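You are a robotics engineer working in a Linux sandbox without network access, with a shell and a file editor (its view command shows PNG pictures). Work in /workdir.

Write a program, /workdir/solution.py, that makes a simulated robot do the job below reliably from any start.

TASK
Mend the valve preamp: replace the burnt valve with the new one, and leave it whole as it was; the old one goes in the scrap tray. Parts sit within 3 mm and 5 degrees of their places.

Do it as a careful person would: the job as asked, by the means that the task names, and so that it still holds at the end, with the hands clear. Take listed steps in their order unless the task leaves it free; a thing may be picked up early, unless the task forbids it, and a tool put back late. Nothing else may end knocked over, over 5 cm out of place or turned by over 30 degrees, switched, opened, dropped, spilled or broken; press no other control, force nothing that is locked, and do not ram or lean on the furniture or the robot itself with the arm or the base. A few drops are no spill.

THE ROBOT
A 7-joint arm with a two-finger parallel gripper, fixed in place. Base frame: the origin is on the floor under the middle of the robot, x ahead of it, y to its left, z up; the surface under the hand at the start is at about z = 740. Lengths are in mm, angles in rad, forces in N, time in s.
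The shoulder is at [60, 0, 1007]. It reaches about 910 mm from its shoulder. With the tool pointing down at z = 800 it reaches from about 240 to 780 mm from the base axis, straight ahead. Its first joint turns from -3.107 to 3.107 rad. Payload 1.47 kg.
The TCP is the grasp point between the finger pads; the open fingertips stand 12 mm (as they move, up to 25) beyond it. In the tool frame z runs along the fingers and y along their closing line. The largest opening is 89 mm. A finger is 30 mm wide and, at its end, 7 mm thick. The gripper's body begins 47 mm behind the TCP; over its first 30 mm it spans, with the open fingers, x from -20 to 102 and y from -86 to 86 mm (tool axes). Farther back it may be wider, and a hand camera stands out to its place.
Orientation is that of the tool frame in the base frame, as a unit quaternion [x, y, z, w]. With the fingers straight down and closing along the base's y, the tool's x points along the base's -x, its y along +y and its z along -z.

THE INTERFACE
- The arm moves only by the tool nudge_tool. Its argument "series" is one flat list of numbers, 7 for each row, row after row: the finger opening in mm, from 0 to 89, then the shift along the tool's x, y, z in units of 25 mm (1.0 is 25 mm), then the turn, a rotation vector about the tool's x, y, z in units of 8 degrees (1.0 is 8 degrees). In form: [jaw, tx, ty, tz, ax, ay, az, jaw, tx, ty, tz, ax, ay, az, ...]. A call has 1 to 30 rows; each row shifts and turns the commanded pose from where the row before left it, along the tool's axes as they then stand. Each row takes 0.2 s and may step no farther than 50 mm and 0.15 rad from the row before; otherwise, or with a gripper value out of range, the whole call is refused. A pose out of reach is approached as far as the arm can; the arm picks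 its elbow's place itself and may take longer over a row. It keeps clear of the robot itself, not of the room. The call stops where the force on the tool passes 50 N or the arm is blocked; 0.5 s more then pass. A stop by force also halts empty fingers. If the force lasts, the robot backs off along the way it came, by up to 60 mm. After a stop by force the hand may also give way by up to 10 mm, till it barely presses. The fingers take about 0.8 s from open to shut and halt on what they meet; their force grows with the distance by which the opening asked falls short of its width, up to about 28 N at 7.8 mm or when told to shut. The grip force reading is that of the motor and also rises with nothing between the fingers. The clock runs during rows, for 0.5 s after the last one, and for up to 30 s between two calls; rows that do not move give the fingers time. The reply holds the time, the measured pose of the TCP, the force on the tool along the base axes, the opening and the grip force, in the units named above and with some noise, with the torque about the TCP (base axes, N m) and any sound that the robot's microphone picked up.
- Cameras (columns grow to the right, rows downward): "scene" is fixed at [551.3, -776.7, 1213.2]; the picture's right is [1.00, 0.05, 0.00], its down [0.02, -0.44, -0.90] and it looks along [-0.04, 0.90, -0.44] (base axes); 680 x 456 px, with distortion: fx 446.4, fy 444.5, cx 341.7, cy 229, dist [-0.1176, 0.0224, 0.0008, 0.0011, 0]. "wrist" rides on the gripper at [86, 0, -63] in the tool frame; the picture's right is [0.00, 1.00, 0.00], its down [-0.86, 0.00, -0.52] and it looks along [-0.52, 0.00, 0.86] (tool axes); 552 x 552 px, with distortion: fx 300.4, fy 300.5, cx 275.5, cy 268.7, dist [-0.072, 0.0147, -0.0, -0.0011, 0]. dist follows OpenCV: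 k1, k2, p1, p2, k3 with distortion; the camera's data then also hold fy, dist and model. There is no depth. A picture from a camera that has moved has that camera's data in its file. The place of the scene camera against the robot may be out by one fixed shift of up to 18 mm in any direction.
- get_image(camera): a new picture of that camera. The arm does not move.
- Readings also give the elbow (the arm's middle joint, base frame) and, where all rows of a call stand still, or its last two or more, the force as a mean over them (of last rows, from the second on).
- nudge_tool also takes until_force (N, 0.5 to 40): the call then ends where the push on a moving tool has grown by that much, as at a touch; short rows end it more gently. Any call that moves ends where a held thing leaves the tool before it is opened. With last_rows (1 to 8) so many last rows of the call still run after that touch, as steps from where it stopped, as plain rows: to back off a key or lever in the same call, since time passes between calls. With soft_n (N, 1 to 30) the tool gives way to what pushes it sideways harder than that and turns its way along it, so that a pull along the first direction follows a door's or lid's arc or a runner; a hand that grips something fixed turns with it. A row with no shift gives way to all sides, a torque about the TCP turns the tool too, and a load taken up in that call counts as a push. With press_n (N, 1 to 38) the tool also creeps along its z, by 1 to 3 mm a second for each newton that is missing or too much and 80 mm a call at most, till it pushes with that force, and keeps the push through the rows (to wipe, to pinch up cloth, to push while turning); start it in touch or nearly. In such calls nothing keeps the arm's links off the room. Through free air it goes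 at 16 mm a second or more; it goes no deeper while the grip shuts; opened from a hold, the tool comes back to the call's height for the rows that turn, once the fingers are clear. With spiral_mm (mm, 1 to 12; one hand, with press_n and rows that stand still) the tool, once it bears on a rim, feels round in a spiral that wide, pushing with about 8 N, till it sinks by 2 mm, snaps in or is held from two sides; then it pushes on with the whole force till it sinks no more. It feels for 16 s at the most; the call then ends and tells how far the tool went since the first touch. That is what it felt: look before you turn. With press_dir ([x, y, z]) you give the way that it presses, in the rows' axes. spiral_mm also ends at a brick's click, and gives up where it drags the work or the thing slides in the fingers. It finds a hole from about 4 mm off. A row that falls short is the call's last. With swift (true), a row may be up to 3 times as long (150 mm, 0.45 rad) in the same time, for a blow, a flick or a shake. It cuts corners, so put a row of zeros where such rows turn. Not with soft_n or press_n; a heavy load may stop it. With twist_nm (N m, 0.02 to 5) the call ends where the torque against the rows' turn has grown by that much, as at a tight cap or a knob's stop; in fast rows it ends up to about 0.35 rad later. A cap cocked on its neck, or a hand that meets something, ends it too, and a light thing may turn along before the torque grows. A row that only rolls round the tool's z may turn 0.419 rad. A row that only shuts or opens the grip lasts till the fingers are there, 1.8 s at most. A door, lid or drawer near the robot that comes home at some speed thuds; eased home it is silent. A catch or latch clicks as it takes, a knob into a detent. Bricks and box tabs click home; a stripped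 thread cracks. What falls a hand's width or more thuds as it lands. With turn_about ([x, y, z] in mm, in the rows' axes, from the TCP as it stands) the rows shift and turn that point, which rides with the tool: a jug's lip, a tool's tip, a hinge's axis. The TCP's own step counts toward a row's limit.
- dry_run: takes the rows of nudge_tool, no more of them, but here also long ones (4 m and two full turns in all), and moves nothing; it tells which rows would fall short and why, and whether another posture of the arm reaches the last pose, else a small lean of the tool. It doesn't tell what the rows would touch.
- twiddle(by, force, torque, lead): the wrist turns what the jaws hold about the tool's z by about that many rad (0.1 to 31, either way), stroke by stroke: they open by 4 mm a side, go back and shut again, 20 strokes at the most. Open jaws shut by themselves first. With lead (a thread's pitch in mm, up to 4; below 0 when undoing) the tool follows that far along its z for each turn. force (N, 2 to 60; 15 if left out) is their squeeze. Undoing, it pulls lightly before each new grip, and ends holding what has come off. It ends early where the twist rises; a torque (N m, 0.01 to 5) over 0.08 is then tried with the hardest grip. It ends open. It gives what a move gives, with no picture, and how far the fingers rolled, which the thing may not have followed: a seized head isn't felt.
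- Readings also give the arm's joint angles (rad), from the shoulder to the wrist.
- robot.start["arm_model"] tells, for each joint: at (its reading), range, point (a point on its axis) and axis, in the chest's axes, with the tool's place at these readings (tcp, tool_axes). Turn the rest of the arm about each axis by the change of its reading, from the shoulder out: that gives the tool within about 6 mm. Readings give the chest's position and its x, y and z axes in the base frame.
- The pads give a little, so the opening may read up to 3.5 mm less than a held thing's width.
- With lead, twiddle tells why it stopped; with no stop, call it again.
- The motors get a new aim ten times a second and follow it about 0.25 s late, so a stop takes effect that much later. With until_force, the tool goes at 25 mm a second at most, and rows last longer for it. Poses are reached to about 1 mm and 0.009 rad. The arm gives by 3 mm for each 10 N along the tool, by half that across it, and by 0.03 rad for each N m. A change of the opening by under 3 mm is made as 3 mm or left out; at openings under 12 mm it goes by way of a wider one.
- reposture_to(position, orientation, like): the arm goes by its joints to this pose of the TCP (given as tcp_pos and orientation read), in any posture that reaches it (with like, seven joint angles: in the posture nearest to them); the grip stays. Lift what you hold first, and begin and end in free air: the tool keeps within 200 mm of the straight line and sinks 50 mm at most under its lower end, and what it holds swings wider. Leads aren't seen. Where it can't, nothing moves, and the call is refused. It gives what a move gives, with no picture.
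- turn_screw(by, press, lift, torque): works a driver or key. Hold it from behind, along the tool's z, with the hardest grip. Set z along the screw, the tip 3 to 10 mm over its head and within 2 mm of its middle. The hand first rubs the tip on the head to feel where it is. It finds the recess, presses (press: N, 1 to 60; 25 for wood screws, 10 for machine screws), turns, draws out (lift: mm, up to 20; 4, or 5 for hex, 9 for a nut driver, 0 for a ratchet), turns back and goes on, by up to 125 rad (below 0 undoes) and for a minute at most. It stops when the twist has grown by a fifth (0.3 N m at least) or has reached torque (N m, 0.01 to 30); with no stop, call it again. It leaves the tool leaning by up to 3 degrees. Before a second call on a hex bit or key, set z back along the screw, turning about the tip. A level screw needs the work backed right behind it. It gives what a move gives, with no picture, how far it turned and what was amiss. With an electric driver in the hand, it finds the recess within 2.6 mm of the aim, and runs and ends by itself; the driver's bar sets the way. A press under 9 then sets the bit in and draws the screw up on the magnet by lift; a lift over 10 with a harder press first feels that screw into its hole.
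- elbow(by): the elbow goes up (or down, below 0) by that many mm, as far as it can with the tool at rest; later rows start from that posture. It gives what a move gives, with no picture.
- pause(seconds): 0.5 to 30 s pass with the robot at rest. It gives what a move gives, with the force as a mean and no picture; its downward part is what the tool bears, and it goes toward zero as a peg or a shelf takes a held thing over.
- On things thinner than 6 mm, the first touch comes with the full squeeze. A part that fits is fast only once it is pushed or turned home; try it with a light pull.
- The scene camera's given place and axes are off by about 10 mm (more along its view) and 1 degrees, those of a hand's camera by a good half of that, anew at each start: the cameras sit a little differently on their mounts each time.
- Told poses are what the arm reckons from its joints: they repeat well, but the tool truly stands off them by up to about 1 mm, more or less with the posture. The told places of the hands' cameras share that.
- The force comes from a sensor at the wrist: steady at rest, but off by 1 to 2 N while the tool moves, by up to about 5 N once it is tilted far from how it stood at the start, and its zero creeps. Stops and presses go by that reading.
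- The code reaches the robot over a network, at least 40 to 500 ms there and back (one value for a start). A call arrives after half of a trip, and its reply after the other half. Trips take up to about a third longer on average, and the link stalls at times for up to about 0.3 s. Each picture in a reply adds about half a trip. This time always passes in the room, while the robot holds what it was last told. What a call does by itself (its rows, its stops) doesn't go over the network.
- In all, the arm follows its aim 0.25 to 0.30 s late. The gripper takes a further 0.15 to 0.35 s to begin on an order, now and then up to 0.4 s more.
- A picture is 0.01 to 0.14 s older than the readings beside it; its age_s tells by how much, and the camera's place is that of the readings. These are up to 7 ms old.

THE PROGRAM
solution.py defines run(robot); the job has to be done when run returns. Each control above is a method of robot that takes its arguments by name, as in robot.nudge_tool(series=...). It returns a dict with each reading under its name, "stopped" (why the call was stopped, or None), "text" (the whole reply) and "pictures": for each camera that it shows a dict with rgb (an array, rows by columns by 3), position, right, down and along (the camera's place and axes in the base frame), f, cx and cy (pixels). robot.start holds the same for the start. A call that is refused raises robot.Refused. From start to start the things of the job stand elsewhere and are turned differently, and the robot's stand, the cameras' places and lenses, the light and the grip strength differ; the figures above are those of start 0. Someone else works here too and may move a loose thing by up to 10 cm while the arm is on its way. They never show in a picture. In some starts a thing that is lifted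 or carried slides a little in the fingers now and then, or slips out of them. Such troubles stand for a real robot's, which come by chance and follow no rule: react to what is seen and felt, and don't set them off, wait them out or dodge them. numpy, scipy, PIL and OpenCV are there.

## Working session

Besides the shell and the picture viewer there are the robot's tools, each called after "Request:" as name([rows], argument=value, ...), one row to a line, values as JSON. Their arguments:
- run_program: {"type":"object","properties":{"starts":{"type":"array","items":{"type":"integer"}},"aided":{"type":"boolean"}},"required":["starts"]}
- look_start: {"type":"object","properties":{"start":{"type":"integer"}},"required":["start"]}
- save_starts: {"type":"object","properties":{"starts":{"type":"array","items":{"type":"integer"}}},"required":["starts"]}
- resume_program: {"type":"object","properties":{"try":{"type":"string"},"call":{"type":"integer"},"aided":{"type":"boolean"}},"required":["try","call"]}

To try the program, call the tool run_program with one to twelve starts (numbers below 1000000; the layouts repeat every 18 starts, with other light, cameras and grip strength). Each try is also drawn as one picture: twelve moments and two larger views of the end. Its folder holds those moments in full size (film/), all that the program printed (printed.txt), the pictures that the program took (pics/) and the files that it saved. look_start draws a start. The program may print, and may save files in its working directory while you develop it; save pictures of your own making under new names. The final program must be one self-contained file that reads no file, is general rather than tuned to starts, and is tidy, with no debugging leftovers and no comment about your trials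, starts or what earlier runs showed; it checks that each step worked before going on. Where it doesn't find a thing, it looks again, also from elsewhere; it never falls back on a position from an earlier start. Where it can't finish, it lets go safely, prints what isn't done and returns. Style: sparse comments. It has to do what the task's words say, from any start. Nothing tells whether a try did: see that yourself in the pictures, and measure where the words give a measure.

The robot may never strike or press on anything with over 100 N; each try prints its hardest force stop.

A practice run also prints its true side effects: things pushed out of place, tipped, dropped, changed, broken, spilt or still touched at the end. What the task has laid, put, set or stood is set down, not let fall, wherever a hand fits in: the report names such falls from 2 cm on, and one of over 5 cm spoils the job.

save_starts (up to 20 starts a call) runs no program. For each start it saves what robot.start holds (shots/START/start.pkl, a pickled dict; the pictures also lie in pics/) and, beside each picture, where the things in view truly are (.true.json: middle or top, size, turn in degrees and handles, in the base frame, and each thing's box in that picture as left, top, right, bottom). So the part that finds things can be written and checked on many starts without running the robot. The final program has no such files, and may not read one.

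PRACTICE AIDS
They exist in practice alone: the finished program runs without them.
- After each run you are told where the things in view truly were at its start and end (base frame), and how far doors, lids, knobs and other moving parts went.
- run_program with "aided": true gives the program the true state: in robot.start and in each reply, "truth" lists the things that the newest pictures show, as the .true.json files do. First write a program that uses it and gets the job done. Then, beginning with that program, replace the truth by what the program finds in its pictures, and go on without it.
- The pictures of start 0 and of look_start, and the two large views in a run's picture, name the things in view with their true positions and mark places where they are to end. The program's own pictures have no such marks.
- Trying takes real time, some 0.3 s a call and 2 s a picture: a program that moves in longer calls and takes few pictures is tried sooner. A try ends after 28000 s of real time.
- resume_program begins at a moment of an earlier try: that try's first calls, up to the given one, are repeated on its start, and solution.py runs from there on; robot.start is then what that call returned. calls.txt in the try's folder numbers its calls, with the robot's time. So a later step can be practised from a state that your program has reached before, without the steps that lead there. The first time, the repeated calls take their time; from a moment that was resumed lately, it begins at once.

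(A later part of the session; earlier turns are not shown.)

Request:
run_program(starts=[50004,50005,50006,50007,50008,50009,50010,50011,50012])

```text
start 50004: the program ran to its end; ended at 501 s after 302 calls; force stops 0; side effects: none; picture: runs/045_start50004/film.png
truly, at the start (base frame, mm): valve preamp middle [442.0, -6.0, 792.0], turned -105.0 degrees; new valve middle [485.0, 259.0, 755.0], turned -69.0 degrees; shield can middle [444.0, 45.0, 843.0], turned -105.0 degrees; guard cage middle [444.0, 45.0, 855.0], turned -105.0 degrees; scrap tray top [601.0, -271.0, 744.0], turned -67.0 degrees; scrap tray middle [601.0, -271.0, 752.0], turned -67.0 degrees
truly, at the end (base frame, mm): valve preamp middle [442.0, -6.0, 792.0], turned -105.0 degrees; shield can middle [444.0, 45.0, 843.0], turned -106.0 degrees; guard cage middle [444.0, 45.0, 855.0], turned -105.0 degrees; burnt valve middle [603.0, -267.0, 759.0], turned -147.0 degrees; scrap tray top [601.0, -271.0, 744.0], turned -67.0 degrees; valve holder middle [591.0, 220.0, 751.0], turned -90.0 degrees

start 50005: the program ran to its end; ended at 641 s after 366 calls; force stops 0; side effects: none; picture: runs/045_start50005/film.png
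truly, at the start (base frame, mm): valve preamp middle [396.0, 313.0, 792.0], turned -37.0 degrees; new valve middle [478.0, 116.0, 755.0], turned 38.0 degrees; shield can middle [349.0, 333.0, 843.0], turned -37.0 degrees; guard cage middle [349.0, 333.0, 855.0], turned -37.0 degrees; scrap tray top [471.0, -36.0, 744.0], turned -97.0 degrees
truly, at the end (base frame, mm): valve preamp middle [396.0, 313.0, 792.0], turned -37.0 degrees; shield can middle [349.0, 333.0, 843.0], turned -37.0 degrees; guard cage middle [349.0, 333.0, 855.0], turned -37.0 degrees; burnt valve middle [471.0, -35.0, 759.0], turned 8.0 degrees; scrap tray top [471.0, -36.0, 744.0], turned -97.0 degrees; valve holder middle [590.0, 368.0, 751.0], turned -90.0 degrees

start 50006: the program ran to its end; ended at 569 s after 348 calls; force stops 0; side effects: none; picture: runs/045_start50006/film.png
truly, at the start (base frame, mm): valve preamp middle [433.0, 78.0, 792.0], turned -122.0 degrees; new valve middle [453.0, 258.0, 755.0], turned -27.0 degrees; shield can middle [450.0, 127.0, 843.0], turned -122.0 degrees; guard cage middle [450.0, 127.0, 855.0], turned -122.0 degrees; scrap tray top [517.0, -191.0, 744.0], turned -65.0 degrees; valve holder middle [590.0, 270.0, 751.0], turned -90.0 degrees
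truly, at the end (base frame, mm): valve preamp middle [433.0, 78.0, 792.0], turned -122.0 degrees; shield can middle [450.0, 127.0, 843.0], turned -122.0 degrees; guard cage middle [450.0, 127.0, 855.0], turned -122.0 degrees; burnt valve middle [516.0, -191.0, 759.0], turned 128.0 degrees; scrap tray top [517.0, -191.0, 744.0], turned -65.0 degrees; valve holder middle [590.0, 270.0, 751.0], turned -90.0 degrees

start 50007: the program ran to its end; ended at 578 s after 398 calls; force stops 0; side effects: none; picture: runs/045_start50007/film.png
truly, at the start (base frame, mm): valve preamp middle [369.0, 527.0, 792.0], turned -46.0 degrees; new valve middle [194.0, 710.0, 755.0], turned 72.0 degrees; shield can middle [326.0, 555.0, 843.0], turned -46.0 degrees; guard cage middle [326.0, 555.0, 855.0], turned -46.0 degrees; scrap tray top [639.0, 385.0, 744.0], turned -30.0 degrees; scrap tray middle [639.0, 385.0, 752.0], turned -30.0 degrees
truly, at the end (base frame, mm): valve preamp middle [369.0, 527.0, 792.0], turned -46.0 degrees; shield can middle [326.0, 555.0, 843.0], turned -51.0 degrees; guard cage middle [326.0, 555.0, 855.0], turned -46.0 degrees; burnt valve middle [637.0, 385.0, 759.0], turned 52.0 degrees; scrap tray top [639.0, 385.0, 744.0], turned -30.0 degrees; valve holder middle [297.0, 750.0, 751.0], turned -45.0 degrees

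start 50008: the program ran to its end; ended at 510 s after 300 calls; force stops 0; side effects: none; picture: runs/045_start50008/film.png
truly, at the start (base frame, mm): valve preamp middle [321.0, 375.0, 792.0], turned -49.0 degrees; new valve middle [144.0, 475.0, 755.0], turned -151.0 degrees; shield can middle [280.0, 405.0, 843.0], turned -49.0 degrees; guard cage middle [280.0, 405.0, 855.0], turned -49.0 degrees; scrap tray top [579.0, 423.0, 744.0], turned -13.0 degrees
truly, at the end (base frame, mm): valve preamp middle [321.0, 375.0, 792.0], turned -49.0 degrees; shield can middle [280.0, 405.0, 843.0], turned -49.0 degrees; guard cage middle [280.0, 405.0, 855.0], turned -49.0 degrees; burnt valve middle [577.0, 426.0, 759.0], turned 70.0 degrees; scrap tray top [579.0, 423.0, 744.0], turned -13.0 degrees; scrap tray middle [579.0, 423.0, 752.0], turned -13.0 degrees; valve holder middle [262.0, 714.0, 751.0], turned -45.0 degrees

start 50009: the program ran to its end; ended at 466 s after 337 calls; force stops 0; side effects: none; picture: runs/045_start50009/film.png
truly, at the start (base frame, mm): valve preamp middle [239.0, 589.0, 792.0], turned -41.0 degrees; new valve middle [436.0, 493.0, 755.0], turned -103.0 degrees; shield can middle [194.0, 613.0, 843.0], turned -41.0 degrees; guard cage middle [194.0, 613.0, 855.0], turned -41.0 degrees; scrap tray top [559.0, 354.0, 744.0], turned -58.0 degrees
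truly, at the end (base frame, mm): valve preamp middle [239.0, 589.0, 792.0], turned -41.0 degrees; shield can middle [194.0, 613.0, 843.0], turned -41.0 degrees; guard cage middle [194.0, 613.0, 855.0], turned -41.0 degrees; burnt valve middle [558.0, 352.0, 759.0], turned -157.0 degrees; scrap tray top [559.0, 354.0, 744.0], turned -58.0 degrees; valve holder middle [368.0, 679.0, 751.0], turned -45.0 degrees

start 50010: the program ran to its end; ended at 619 s after 429 calls; force stops 0; side effects: none; picture: runs/045_start50010/film.png
truly, at the start (base frame, mm): valve preamp middle [612.0, 60.0, 792.0], turned -109.0 degrees; new valve middle [608.0, 316.0, 755.0], turned 34.0 degrees; shield can middle [617.0, 112.0, 843.0], turned -109.0 degrees; guard cage middle [617.0, 112.0, 855.0], turned -109.0 degrees; scrap tray top [833.0, -161.0, 744.0], turned -59.0 degrees
truly, at the end (base frame, mm): valve preamp middle [612.0, 60.0, 792.0], turned -109.0 degrees; shield can middle [617.0, 112.0, 843.0], turned -109.0 degrees; guard cage middle [617.0, 112.0, 855.0], turned -109.0 degrees; burnt valve middle [832.0, -159.0, 759.0], turned 29.0 degrees; scrap tray top [833.0, -161.0, 744.0], turned -59.0 degrees; valve holder middle [790.0, 320.0, 751.0], turned -90.0 degrees

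start 50011: the program ran to its end; ended at 660 s after 395 calls; force stops 0; side effects: none; picture: runs/045_start50011/film.png
truly, at the start (base frame, mm): valve preamp middle [382.0, 270.0, 792.0], turned -47.0 degrees; new valve middle [237.0, 456.0, 755.0], turned -37.0 degrees; shield can middle [340.0, 299.0, 843.0], turned -47.0 degrees; guard cage middle [340.0, 299.0, 855.0], turned -47.0 degrees; scrap tray top [533.0, 341.0, 744.0], turned -55.0 degrees
truly, at the end (base frame, mm): valve preamp middle [382.0, 270.0, 792.0], turned -47.0 degrees; shield can middle [340.0, 299.0, 843.0], turned -47.0 degrees; guard cage middle [340.0, 299.0, 855.0], turned -47.0 degrees; burnt valve middle [525.0, 338.0, 759.0], turned -146.0 degrees; scrap tray top [533.0, 341.0, 744.0], turned -55.0 degrees; scrap tray middle [533.0, 341.0, 752.0], turned -55.0 degrees; valve holder middle [297.0, 608.0, 751.0], turned -45.0 degrees

start 50012: the program ran to its end; ended at 593 s after 360 calls; force stops 0; side effects: none; picture: runs/045_start50012/film.png
truly, at the start (base frame, mm): valve preamp middle [438.0, -468.0, 792.0], turned -72.0 degrees; new valve middle [686.0, -349.0, 755.0], turned -66.0 degrees; shield can middle [411.0, -424.0, 843.0], turned -72.0 degrees; guard cage middle [411.0, -424.0, 855.0], turned -72.0 degrees; scrap tray top [274.0, -613.0, 744.0], turned -133.0 degrees
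truly, at the end (base frame, mm): valve preamp middle [438.0, -468.0, 792.0], turned -72.0 degrees; shield can middle [411.0, -424.0, 843.0], turned -67.0 degrees; guard cage middle [411.0, -424.0, 855.0], turned -72.0 degrees; burnt valve middle [272.0, -610.0, 759.0], turned 137.0 degrees; scrap tray top [274.0, -613.0, 744.0], turned -133.0 degrees; scrap tray middle [274.0, -613.0, 752.0], turned -133.0 degrees
```

```bash
cd /workdir; md5sum solution.py; wc -l solution.py; ls; ls tries 2>/dev/null | tail -20
```

```text
f8375b141b77ce668cab06cd1c1ea2fb  solution.py
1660 solution.py
__pycache__
dev
m.png
m2.png
m_scene0.png
m_scene1.png
m_wrist0.png
m_wrist1.png
pics
runs
shots
solution.py
start0
```

Request:
run_program(starts=[50013,50014,50015,50016,50017,50018,50019,50020,50021])

```text
start 50013: the program ran to its end; ended at 462 s after 307 calls; force stops 0; side effects: none; picture: runs/046_start50013/film.png
truly, at the start (base frame, mm): valve preamp middle [564.0, -90.0, 792.0], turned -78.0 degrees; new valve middle [752.0, 98.0, 755.0], turned -140.0 degrees; shield can middle [541.0, -44.0, 843.0], turned -78.0 degrees; guard cage middle [541.0, -44.0, 855.0], turned -78.0 degrees; scrap tray top [754.0, -280.0, 744.0], turned -87.0 degrees
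truly, at the end (base frame, mm): valve preamp middle [564.0, -90.0, 792.0], turned -78.0 degrees; shield can middle [542.0, -44.0, 843.0], turned -78.0 degrees; guard cage middle [542.0, -44.0, 855.0], turned -78.0 degrees; burnt valve middle [753.0, -278.0, 759.0], turned -168.0 degrees; scrap tray top [754.0, -280.0, 744.0], turned -87.0 degrees; scrap tray middle [754.0, -280.0, 752.0], turned -87.0 degrees

start 50014: the program ran to its end; ended at 447 s after 296 calls; force stops 0; side effects: none; picture: runs/046_start50014/film.png
truly, at the start (base frame, mm): valve preamp middle [212.0, 458.0, 792.0], turned -49.0 degrees; new valve middle [343.0, 699.0, 755.0], turned 67.0 degrees; shield can middle [170.0, 488.0, 843.0], turned -49.0 degrees; guard cage middle [170.0, 488.0, 855.0], turned -49.0 degrees; scrap tray top [594.0, 355.0, 744.0], turned -14.0 degrees
truly, at the end (base frame, mm): valve preamp middle [212.0, 458.0, 792.0], turned -49.0 degrees; shield can middle [170.0, 488.0, 843.0], turned -49.0 degrees; guard cage middle [170.0, 488.0, 855.0], turned -49.0 degrees; burnt valve middle [592.0, 358.0, 759.0], turned -94.0 degrees; scrap tray top [594.0, 355.0, 744.0], turned -14.0 degrees; valve holder middle [256.0, 657.0, 751.0], turned -82.0 degrees

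start 50015: the program ran to its end; ended at 515 s after 368 calls; force stops 0; side effects: none; picture: runs/046_start50015/film.png
truly, at the start (base frame, mm): valve preamp middle [316.0, 364.0, 792.0], turned -37.0 degrees; new valve middle [213.0, 495.0, 755.0], turned -141.0 degrees; shield can middle [269.0, 385.0, 843.0], turned -37.0 degrees; guard cage middle [269.0, 385.0, 855.0], turned -37.0 degrees; scrap tray top [595.0, 256.0, 744.0], turned -42.0 degrees; scrap tray middle [595.0, 256.0, 752.0], turned -42.0 degrees; valve holder middle [262.0, 644.0, 751.0], turned -45.0 degrees; preamp leaflet middle [563.0, 680.0, 873.0], turned -42.0 degrees
truly, at the end (base frame, mm): valve preamp middle [316.0, 364.0, 792.0], turned -37.0 degrees; shield can middle [269.0, 385.0, 843.0], turned -36.0 degrees; guard cage middle [269.0, 385.0, 855.0], turned -37.0 degrees; burnt valve middle [598.0, 256.0, 759.0], turned 49.0 degrees; scrap tray top [595.0, 256.0, 744.0], turned -42.0 degrees; valve holder middle [263.0, 643.0, 751.0], turned -45.0 degrees

start 50016: the program ran to its end; ended at 495 s after 349 calls; force stops 0; side effects: none; picture: runs/046_start50016/film.png
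truly, at the start (base frame, mm): valve preamp middle [210.0, 522.0, 792.0], turned -57.0 degrees; new valve middle [132.0, 757.0, 756.0], turned -35.0 degrees; shield can middle [172.0, 558.0, 843.0], turned -57.0 degrees; guard cage middle [172.0, 558.0, 855.0], turned -57.0 degrees; scrap tray top [429.0, 386.0, 744.0], turned -60.0 degrees; scrap tray middle [429.0, 386.0, 752.0], turned -60.0 degrees
truly, at the end (base frame, mm): valve preamp middle [210.0, 522.0, 792.0], turned -57.0 degrees; shield can middle [172.0, 558.0, 843.0], turned -58.0 degrees; guard cage middle [172.0, 558.0, 855.0], turned -57.0 degrees; burnt valve middle [429.0, 384.0, 759.0], turned -160.0 degrees; scrap tray top [429.0, 386.0, 744.0], turned -60.0 degrees; valve holder middle [226.0, 750.0, 751.0], turned -45.0 degrees; scrap tray middle [429.0, 386.0, 752.0], turned -60.0 degrees

start 50017: the program ran to its end; ended at 558 s after 374 calls; force stops 0; side effects: none; picture: runs/046_start50017/film.png
truly, at the start (base frame, mm): valve preamp middle [364.0, 324.0, 792.0], turned -20.0 degrees; new valve middle [193.0, 505.0, 755.0], turned 34.0 degrees; shield can middle [313.0, 329.0, 843.0], turned -20.0 degrees; guard cage middle [313.0, 329.0, 855.0], turned -20.0 degrees; scrap tray top [701.0, 420.0, 744.0], turned -56.0 degrees; scrap tray middle [701.0, 420.0, 752.0], turned -56.0 degrees
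truly, at the end (base frame, mm): valve preamp middle [364.0, 324.0, 792.0], turned -20.0 degrees; shield can middle [313.0, 329.0, 843.0], turned -19.0 degrees; guard cage middle [313.0, 329.0, 855.0], turned -20.0 degrees; burnt valve middle [694.0, 422.0, 759.0], turned -31.0 degrees; scrap tray top [701.0, 420.0, 744.0], turned -56.0 degrees

start 50018: the program ran to its end; ended at 518 s after 341 calls; force stops 0; side effects: none; picture: runs/046_start50018/film.png
truly, at the start (base frame, mm): valve preamp middle [497.0, 275.0, 792.0], turned -37.0 degrees; new valve middle [343.0, 386.0, 755.0], turned 137.0 degrees; shield can middle [450.0, 296.0, 843.0], turned -37.0 degrees; guard cage middle [450.0, 296.0, 855.0], turned -37.0 degrees; scrap tray top [730.0, 343.0, 744.0], turned -41.0 degrees
truly, at the end (base frame, mm): valve preamp middle [497.0, 275.0, 792.0], turned -37.0 degrees; shield can middle [450.0, 296.0, 843.0], turned -37.0 degrees; guard cage middle [450.0, 296.0, 855.0], turned -37.0 degrees; burnt valve middle [729.0, 341.0, 759.0], turned -131.0 degrees; scrap tray top [730.0, 343.0, 744.0], turned -41.0 degrees; scrap tray middle [730.0, 343.0, 752.0], turned -41.0 degrees

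start 50019: the program ran to its end; ended at 627 s after 448 calls; force stops 0; side effects: none; picture: runs/046_start50019/film.png
truly, at the start (base frame, mm): valve preamp middle [196.0, 579.0, 792.0], turned -42.0 degrees; new valve middle [278.0, 712.0, 755.0], turned -111.0 degrees; shield can middle [151.0, 604.0, 843.0], turned -42.0 degrees; guard cage middle [151.0, 604.0, 855.0], turned -42.0 degrees; scrap tray top [383.0, 405.0, 744.0], turned -29.0 degrees
truly, at the end (base frame, mm): valve preamp middle [196.0, 580.0, 792.0], turned -42.0 degrees; shield can middle [151.0, 604.0, 843.0], turned -43.0 degrees; guard cage middle [151.0, 604.0, 855.0], turned -43.0 degrees; burnt valve middle [384.0, 406.0, 759.0], turned -129.0 degrees; scrap tray top [383.0, 405.0, 744.0], turned -29.0 degrees; valve holder middle [262.0, 795.0, 751.0], turned -69.0 degrees; scrap tray middle [383.0, 405.0, 752.0], turned -29.0 degrees

start 50020: the program ran to its end; ended at 611 s after 356 calls; force stops 0; side effects: none; picture: runs/046_start50020/film.png
truly, at the start (base frame, mm): valve preamp middle [537.0, 168.0, 792.0], turned -84.0 degrees; new valve middle [729.0, 84.0, 755.0], turned 155.0 degrees; shield can middle [520.0, 217.0, 843.0], turned -84.0 degrees; guard cage middle [520.0, 217.0, 855.0], turned -84.0 degrees; scrap tray top [562.0, -61.0, 744.0], turned -168.0 degrees; scrap tray middle [562.0, -61.0, 752.0], turned -168.0 degrees
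truly, at the end (base frame, mm): valve preamp middle [537.0, 168.0, 792.0], turned -84.0 degrees; shield can middle [520.0, 217.0, 843.0], turned -84.0 degrees; guard cage middle [520.0, 217.0, 855.0], turned -84.0 degrees; burnt valve middle [562.0, -62.0, 759.0], turned 4.0 degrees; scrap tray top [562.0, -61.0, 744.0], turned -168.0 degrees; valve holder middle [690.0, 170.0, 751.0], turned -90.0 degrees; scrap tray middle [562.0, -61.0, 752.0], turned -168.0 degrees

start 50021: the program ran to its end; ended at 701 s after 407 calls; force stops 0; side effects: none; picture: runs/046_start50021/film.png
truly, at the start (base frame, mm): valve preamp middle [501.0, -2.0, 792.0], turned -95.0 degrees; new valve middle [662.0, 240.0, 755.0], turned -173.0 degrees; shield can middle [494.0, 49.0, 843.0], turned -95.0 degrees; guard cage middle [494.0, 49.0, 855.0], turned -95.0 degrees; scrap tray top [738.0, 22.0, 744.0], turned -113.0 degrees
truly, at the end (base frame, mm): valve preamp middle [501.0, -2.0, 792.0], turned -95.0 degrees; shield can middle [494.0, 49.0, 843.0], turned -96.0 degrees; guard cage middle [494.0, 49.0, 855.0], turned -95.0 degrees; burnt valve middle [737.0, 22.0, 759.0], turned -14.0 degrees; scrap tray top [738.0, 22.0, 744.0], turned -113.0 degrees; scrap tray middle [738.0, 22.0, 752.0], turned -113.0 degrees
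```

```bash
cd /workdir/runs; for d in 045_start* 046_start*; do echo "$d printed: [$(cat $d/printed.txt | head -5)] pics: $(ls $d/pics/*.png | wc -l) calls: $(wc -l < $d/calls.txt)"; done; head -30 046_start50021/calls.txt; ls 046_start50021 046_start50021/film
```

```text
045_start50004 printed: [] pics: 41 calls: 301
045_start50005 printed: [] pics: 45 calls: 366
045_start50006 printed: [] pics: 44 calls: 348
045_start50007 printed: [] pics: 50 calls: 390
045_start50008 printed: [] pics: 41 calls: 300
045_start50009 printed: [] pics: 42 calls: 337
045_start50010 printed: [] pics: 51 calls: 424
045_start50011 printed: [] pics: 55 calls: 395
045_start50012 printed: [] pics: 42 calls: 356
046_start50013 printed: [] pics: 41 calls: 307
046_start50014 printed: [] pics: 42 calls: 296
046_start50015 printed: [] pics: 51 calls: 367
046_start50016 printed: [] pics: 43 calls: 349
046_start50017 printed: [] pics: 54 calls: 374
046_start50018 printed: [] pics: 46 calls: 341
046_start50019 printed: [] pics: 61 calls: 448
046_start50020 printed: [] pics: 44 calls: 356
046_start50021 printed: [] pics: 51 calls: 407
1 1.2 s pause
2 1.6 s get_image
3 7.4 s reposture_to
4 9.8 s reposture_to
5 11.2 s pause
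6 11.6 s get_image
7 13.4 s reposture_to
8 14.8 s pause
9 15.3 s get_image
10 17.9 s reposture_to
11 19.3 s pause
12 19.7 s get_image
13 21.8 s reposture_to
14 23.3 s pause
15 23.6 s get_image
16 26.3 s reposture_to
17 27.6 s pause
18 28.1 s get_image
19 30.2 s reposture_to
20 31.5 s pause
21 31.9 s get_image
22 33.9 s reposture_to
23 35.2 s pause
24 35.6 s get_image
25 42.3 s reposture_to
26 44.4 s reposture_to
27 45.8 s pause
28 46.1 s get_image
29 49.9 s reposture_to
30 51.3 s pause
046_start50021:
calls.txt
film
film.png
pics
printed.txt
solution.py

046_start50021/film:
00_0s.png
01_19s.png
02_74s.png
03_98s.png
04_127s.png
05_165s.png
06_239s.png
07_297s.png
08_368s.png
09_456s.png
10_628s.png
11_701s.png
```

View /workdir/runs/046_start50021/film.png

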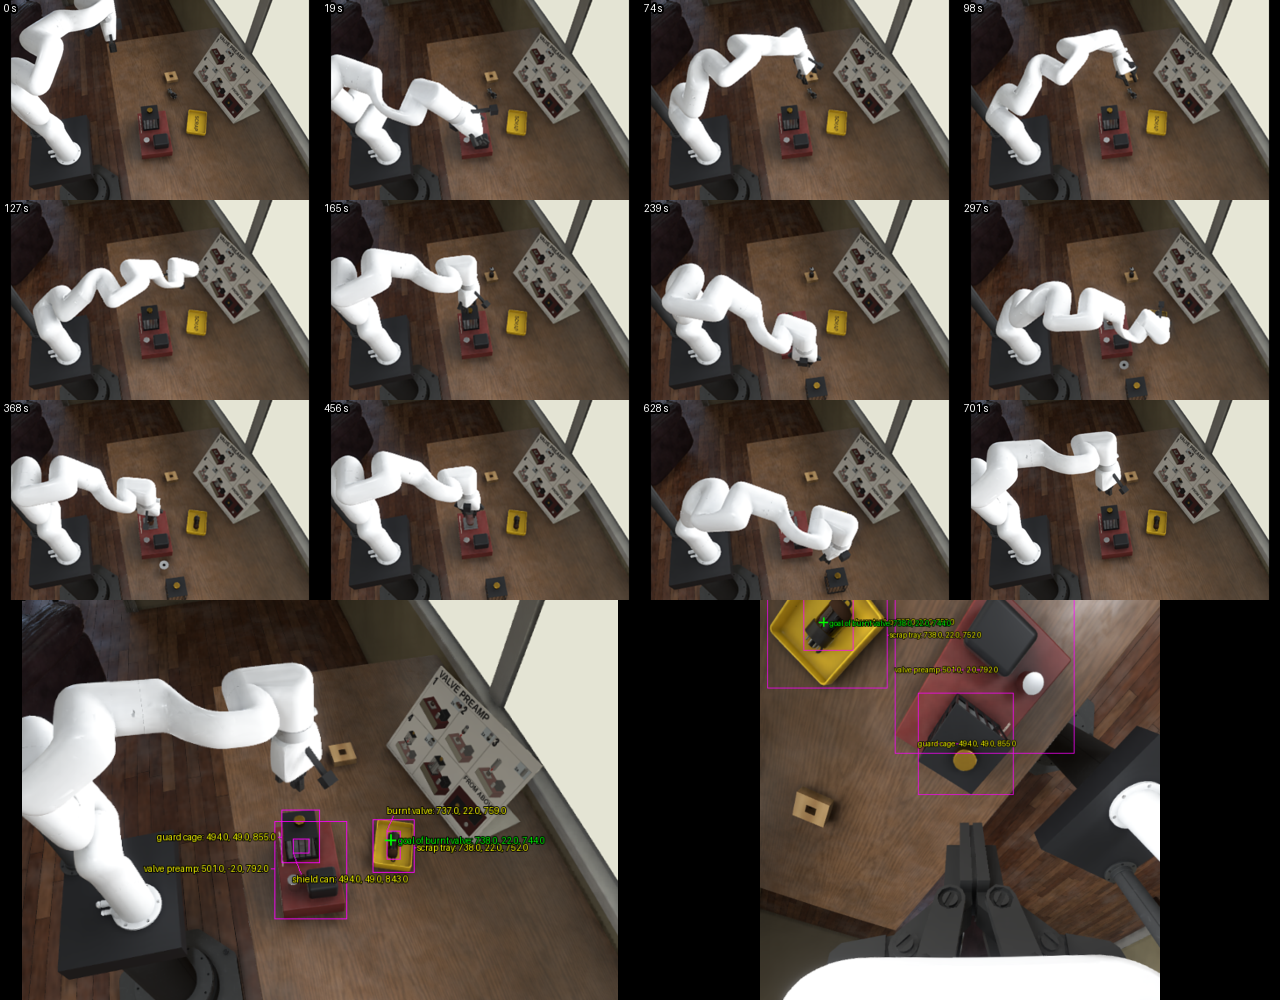

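View /workdir/runs/046_start50019/film.png

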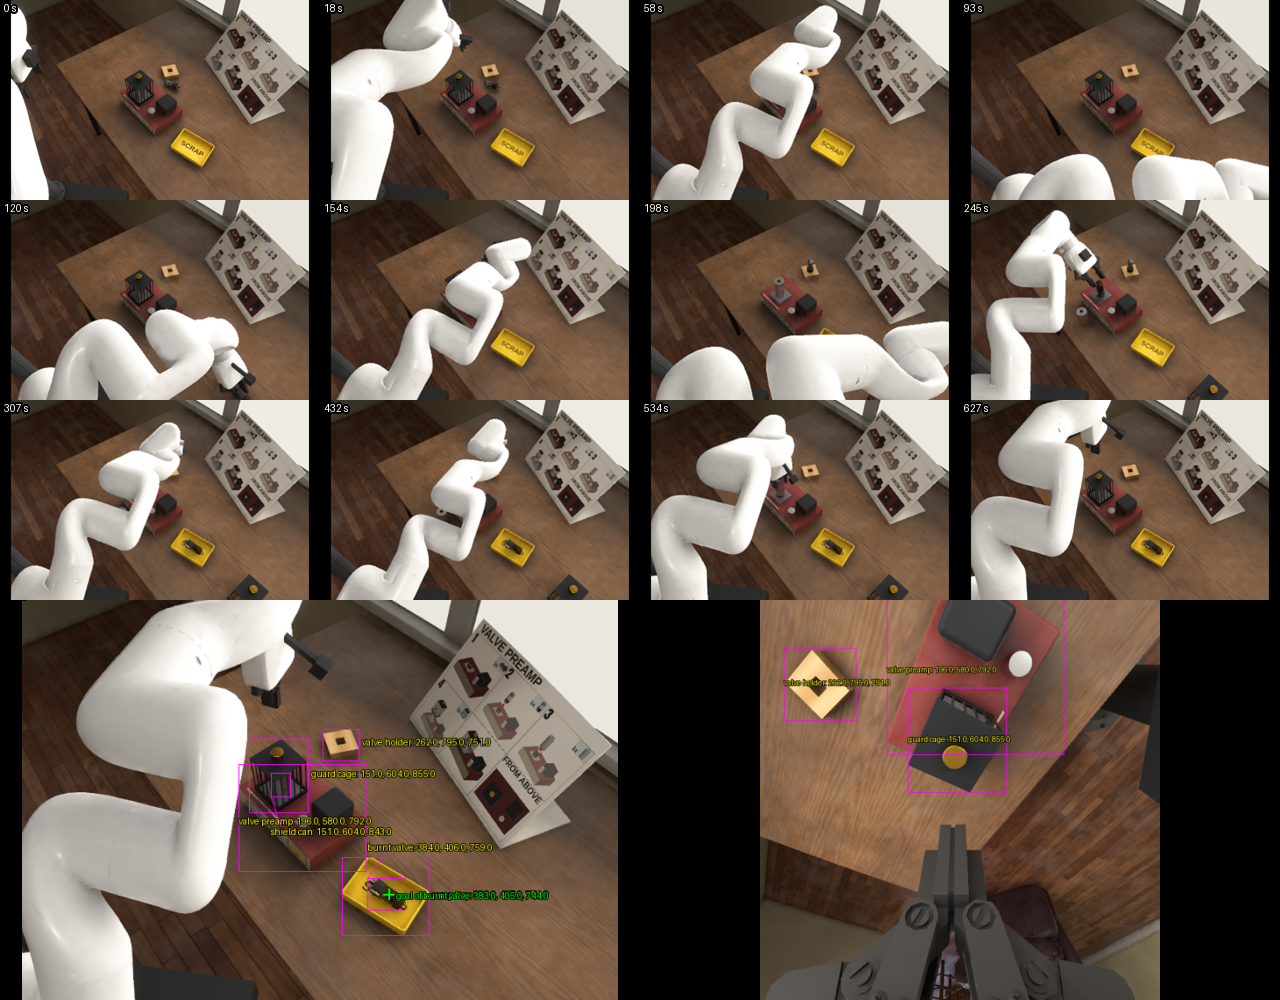

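```bash
cd /workdir/runs; ls 046_start50021/pics | head -8; cat > /tmp/sheet.py <<'E'
import sys,glob,os
from PIL import Image, ImageDraw
d=sys.argv[1]
fs=sorted(glob.glob(d+'/pics/*.png'))
calls=[l.split() for l in open(d+'/calls.txt')]
ts=[c[1] for c in calls if c[-1]=='get_image']
W=200;n=9
rows=(len(fs)+n-1)//n
S=Image.new('RGB',(n*W,rows*W))
for i,f in enumerate(fs):
    im=Image.open(f).convert('RGB'); im.thumbnail((W,W))
    dr=ImageDraw.Draw(im); dr.rectangle((0,0,110,12),fill='black'); dr.text((1,0),os.path.basename(f)[:-4],fill='yellow')
    S.paste(im,((i%n)*W,(i//n)*W))
S.save(sys.argv[2])
E
for s in 046_start50021 046_start50019 046_start50017 046_start50015 045_start50011 045_start50010 045_start50007 046_start50018 046_start50020; do python3 /tmp/sheet.py $s /tmp/sheet_${s##*start}.png; done; grep -n "def \|^class " ../solution.py | sed -n 60,200p
```

```text
000_scene.json
000_scene.png
000_wrist.json
000_wrist.png
002_scene.json
002_scene.png
007_wrist.json
007_wrist.png
570:def colours(view):
576:def wood_pink(views):
583:def cues(view, wood, things):
596:    def blur(image):
607:def patch(cue, z, width, depth, x=0.0, y=0.0, band=None, wanted=True):
611:def around(cue, z, width, depth, band, x=0.0, y=0.0):
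644:class Chart:
647:    def __init__(self, views, wood, things, centre, radius, pitch):
652:    def layer(self, cue, z, unseen=0.25):
661:def candidates(look, views, wood, things, centre, radius, floor=TABLE, count=4):
687:def table_map(views, wood, things):
718:def agree(views, wood, P):
730:    def misses(x):
752:class Arm:
753:    def __init__(self, robot):
768:    def lens(self):
771:    def note(self, reply):
783:    def picture(self, camera="wrist"):
794:    def line(self, goal, step=35.0, **options):
811:    def rise(self, by):
816:    def settle(self, goal, within=0.4):
824:    def grip(self, opening):
828:    def clearance(self, q, opening, things, load=None):
839:    def load(self):
842:    def route(self, goal, q):
870:    def travel(self, goal, q=None):
886:    def sweep(self, goal, like, splits=3):
902:    def check_load(self):
906:    def expect(self, stopped):
911:    def viewpoint(self, target, azimuth, pitch, distance):
917:    def look(self, target, distance, pitches=(90, 75, 60, 45), azimuth=0.0, sector=np.pi, things=None, aim=0.0):
960:def hold(name, tilt, spin, depth=15.0, slide=0.0):
970:def standing_holds(name, tilts, depth=15.0):
974:def lying_holds(name, tilts, rolls=(0, 12, -12), slides=(0,)):
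979:def laid(name, ground, grasp, roll=0.0):
984:def centred(in_hand, name):
994:class Watcher:
997:    def __init__(self, robot):
1006:    def bearing(self, place):
1009:    def seat(self, name):
1012:    def middle(self, name):
1015:    def upright(self, name):
1018:    def move_with(self, name, T):
1025:    def scenery(self, name):
1032:    def floor_at(self, place):
1039:    def look_down(self, azimuth, reach):
1043:    def look_over(self, azimuths):
1046:    def look_round(self, place, distance, things):
1054:    def survey(self, offset):
1077:    def calibrate(self, far_views, offset):
1089:    def search(self, name, views, centre, radius):
1098:    def find_fixture(self, name, least, views):
1108:    def relocate(self, name):
1123:    def likely_rests(self, name, views, centre, radius):
1137:    def all_rests(self, name, centre):
1153:    def best_rest(self, name, views, starts, play=1.0):
1157:        def match(T, reaches):
1170:    def inspect(self, name, place, thorough=False):
1188:    def hunt(self, name, offset, views=None):
1203:    def locate(self, name):
1215:    def confirm(self, name, view):
1240:    def follow(self, view, gauged=False):
1250:        def match(start, play):
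1271:    def read_stripe(self):
1292:class Handler(Watcher):
1295:    def spots(self, room, name, count=8):
1317:    def rate(self, poses, name, things, lift):
1330:    def lift_for(self, name, where):
1333:    def plan(self, name, holds, where, targets):
1350:    def pick(self, name, grasp):
1375:    def hover(self, name, where, target):
1391:    def gauge(self, target):
1409:    def lower(self, target, catches, force):
1417:        def goal(height):
1420:        def above():
1450:    def release(self, where, T):
1461:    def transfer(self, name, holds, where, targets):
1473:class Job(Handler):
1474:    def stand(self, name, where, stands):
1487:    def lay_handy(self, name, later):
1500:    def park(self, name):
1506:    def in_holder(self, spin):
1509:    def stand_up(self, name):
1514:    def scrap(self, name):
1521:    def find_stripe(self, name):
1529:    def put_in(self, name):
1532:    def seated(self, name):
1540:    def push_home(self, name):
1565:    def next_step(self):
1586:    def set_aside(self, name):
1596:    def recover(self, name, again):
1611:    def work(self):
1636:    def withdraw(self):
1647:    def undone(self):
1653:def run(robot):
```

View /tmp/sheet_50021.png

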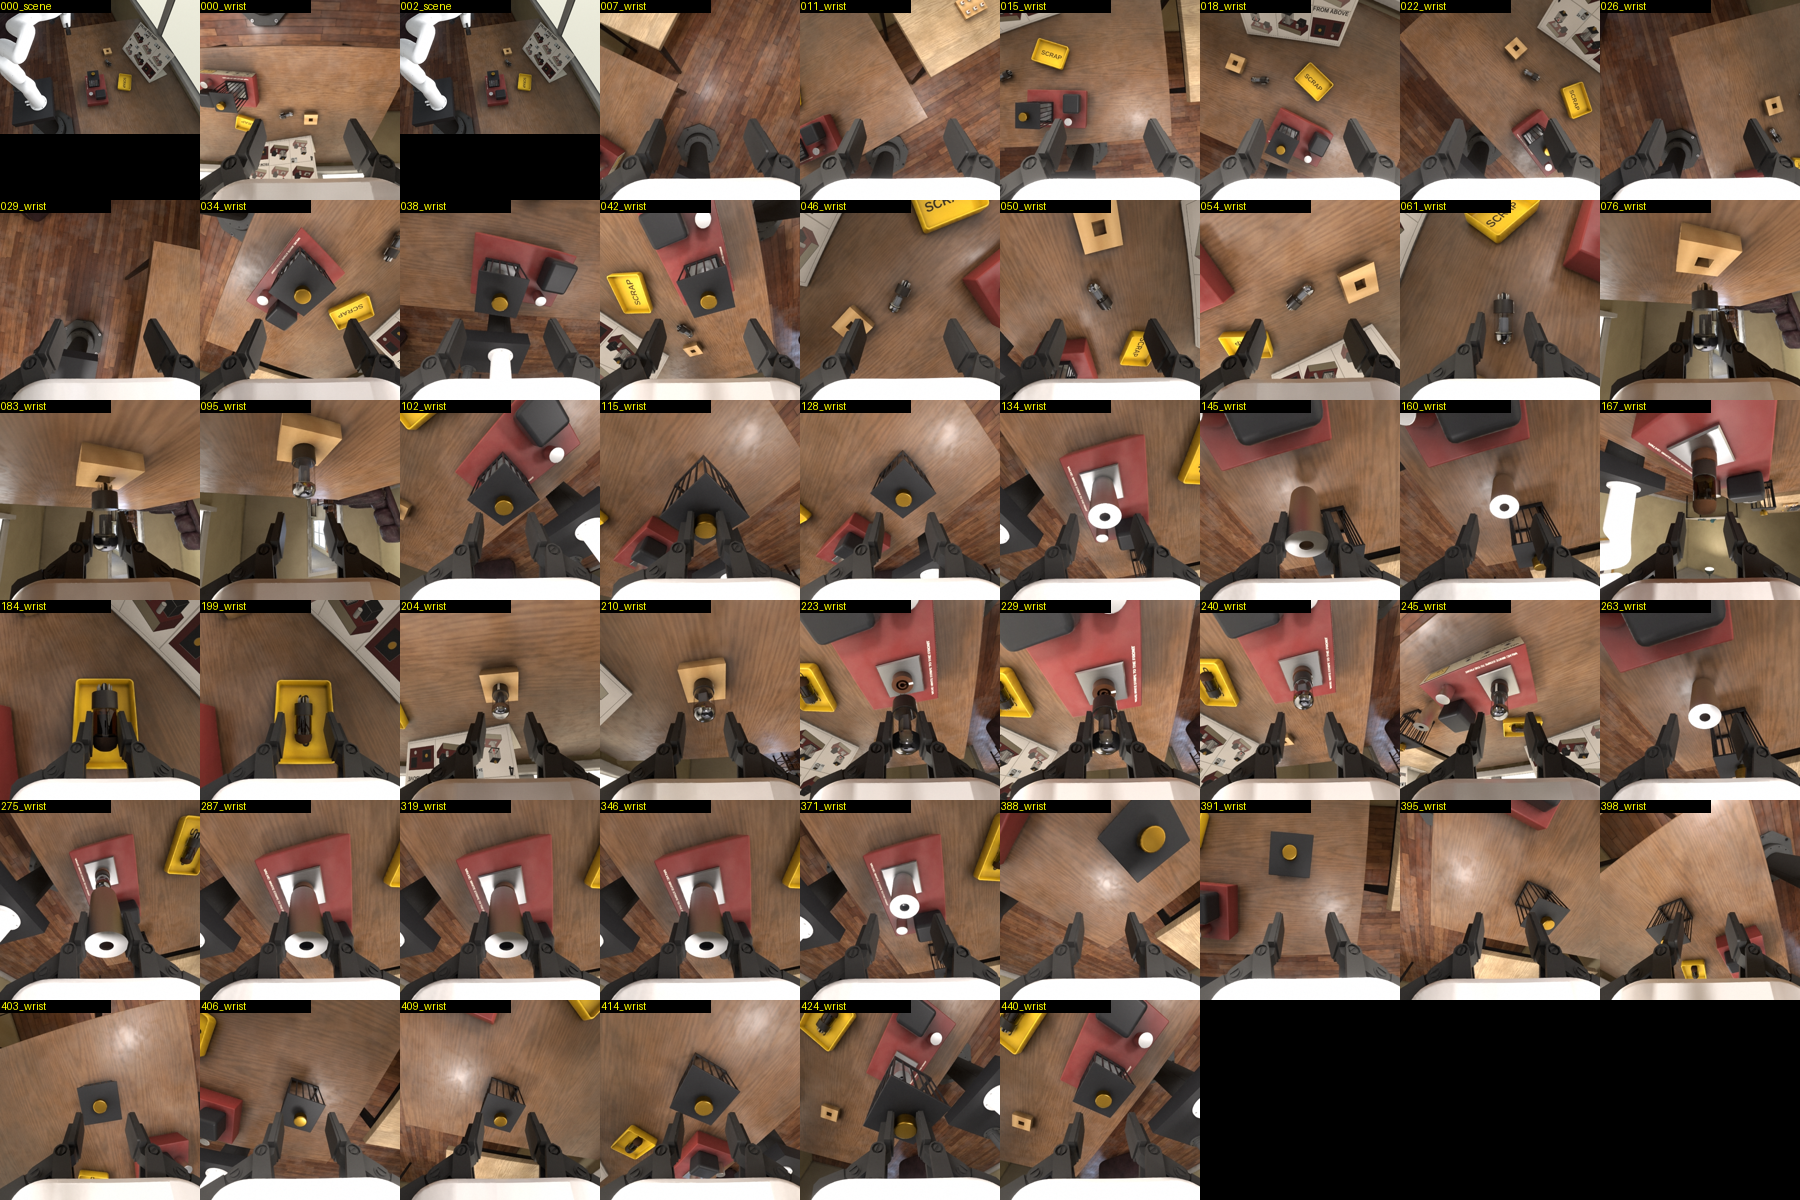

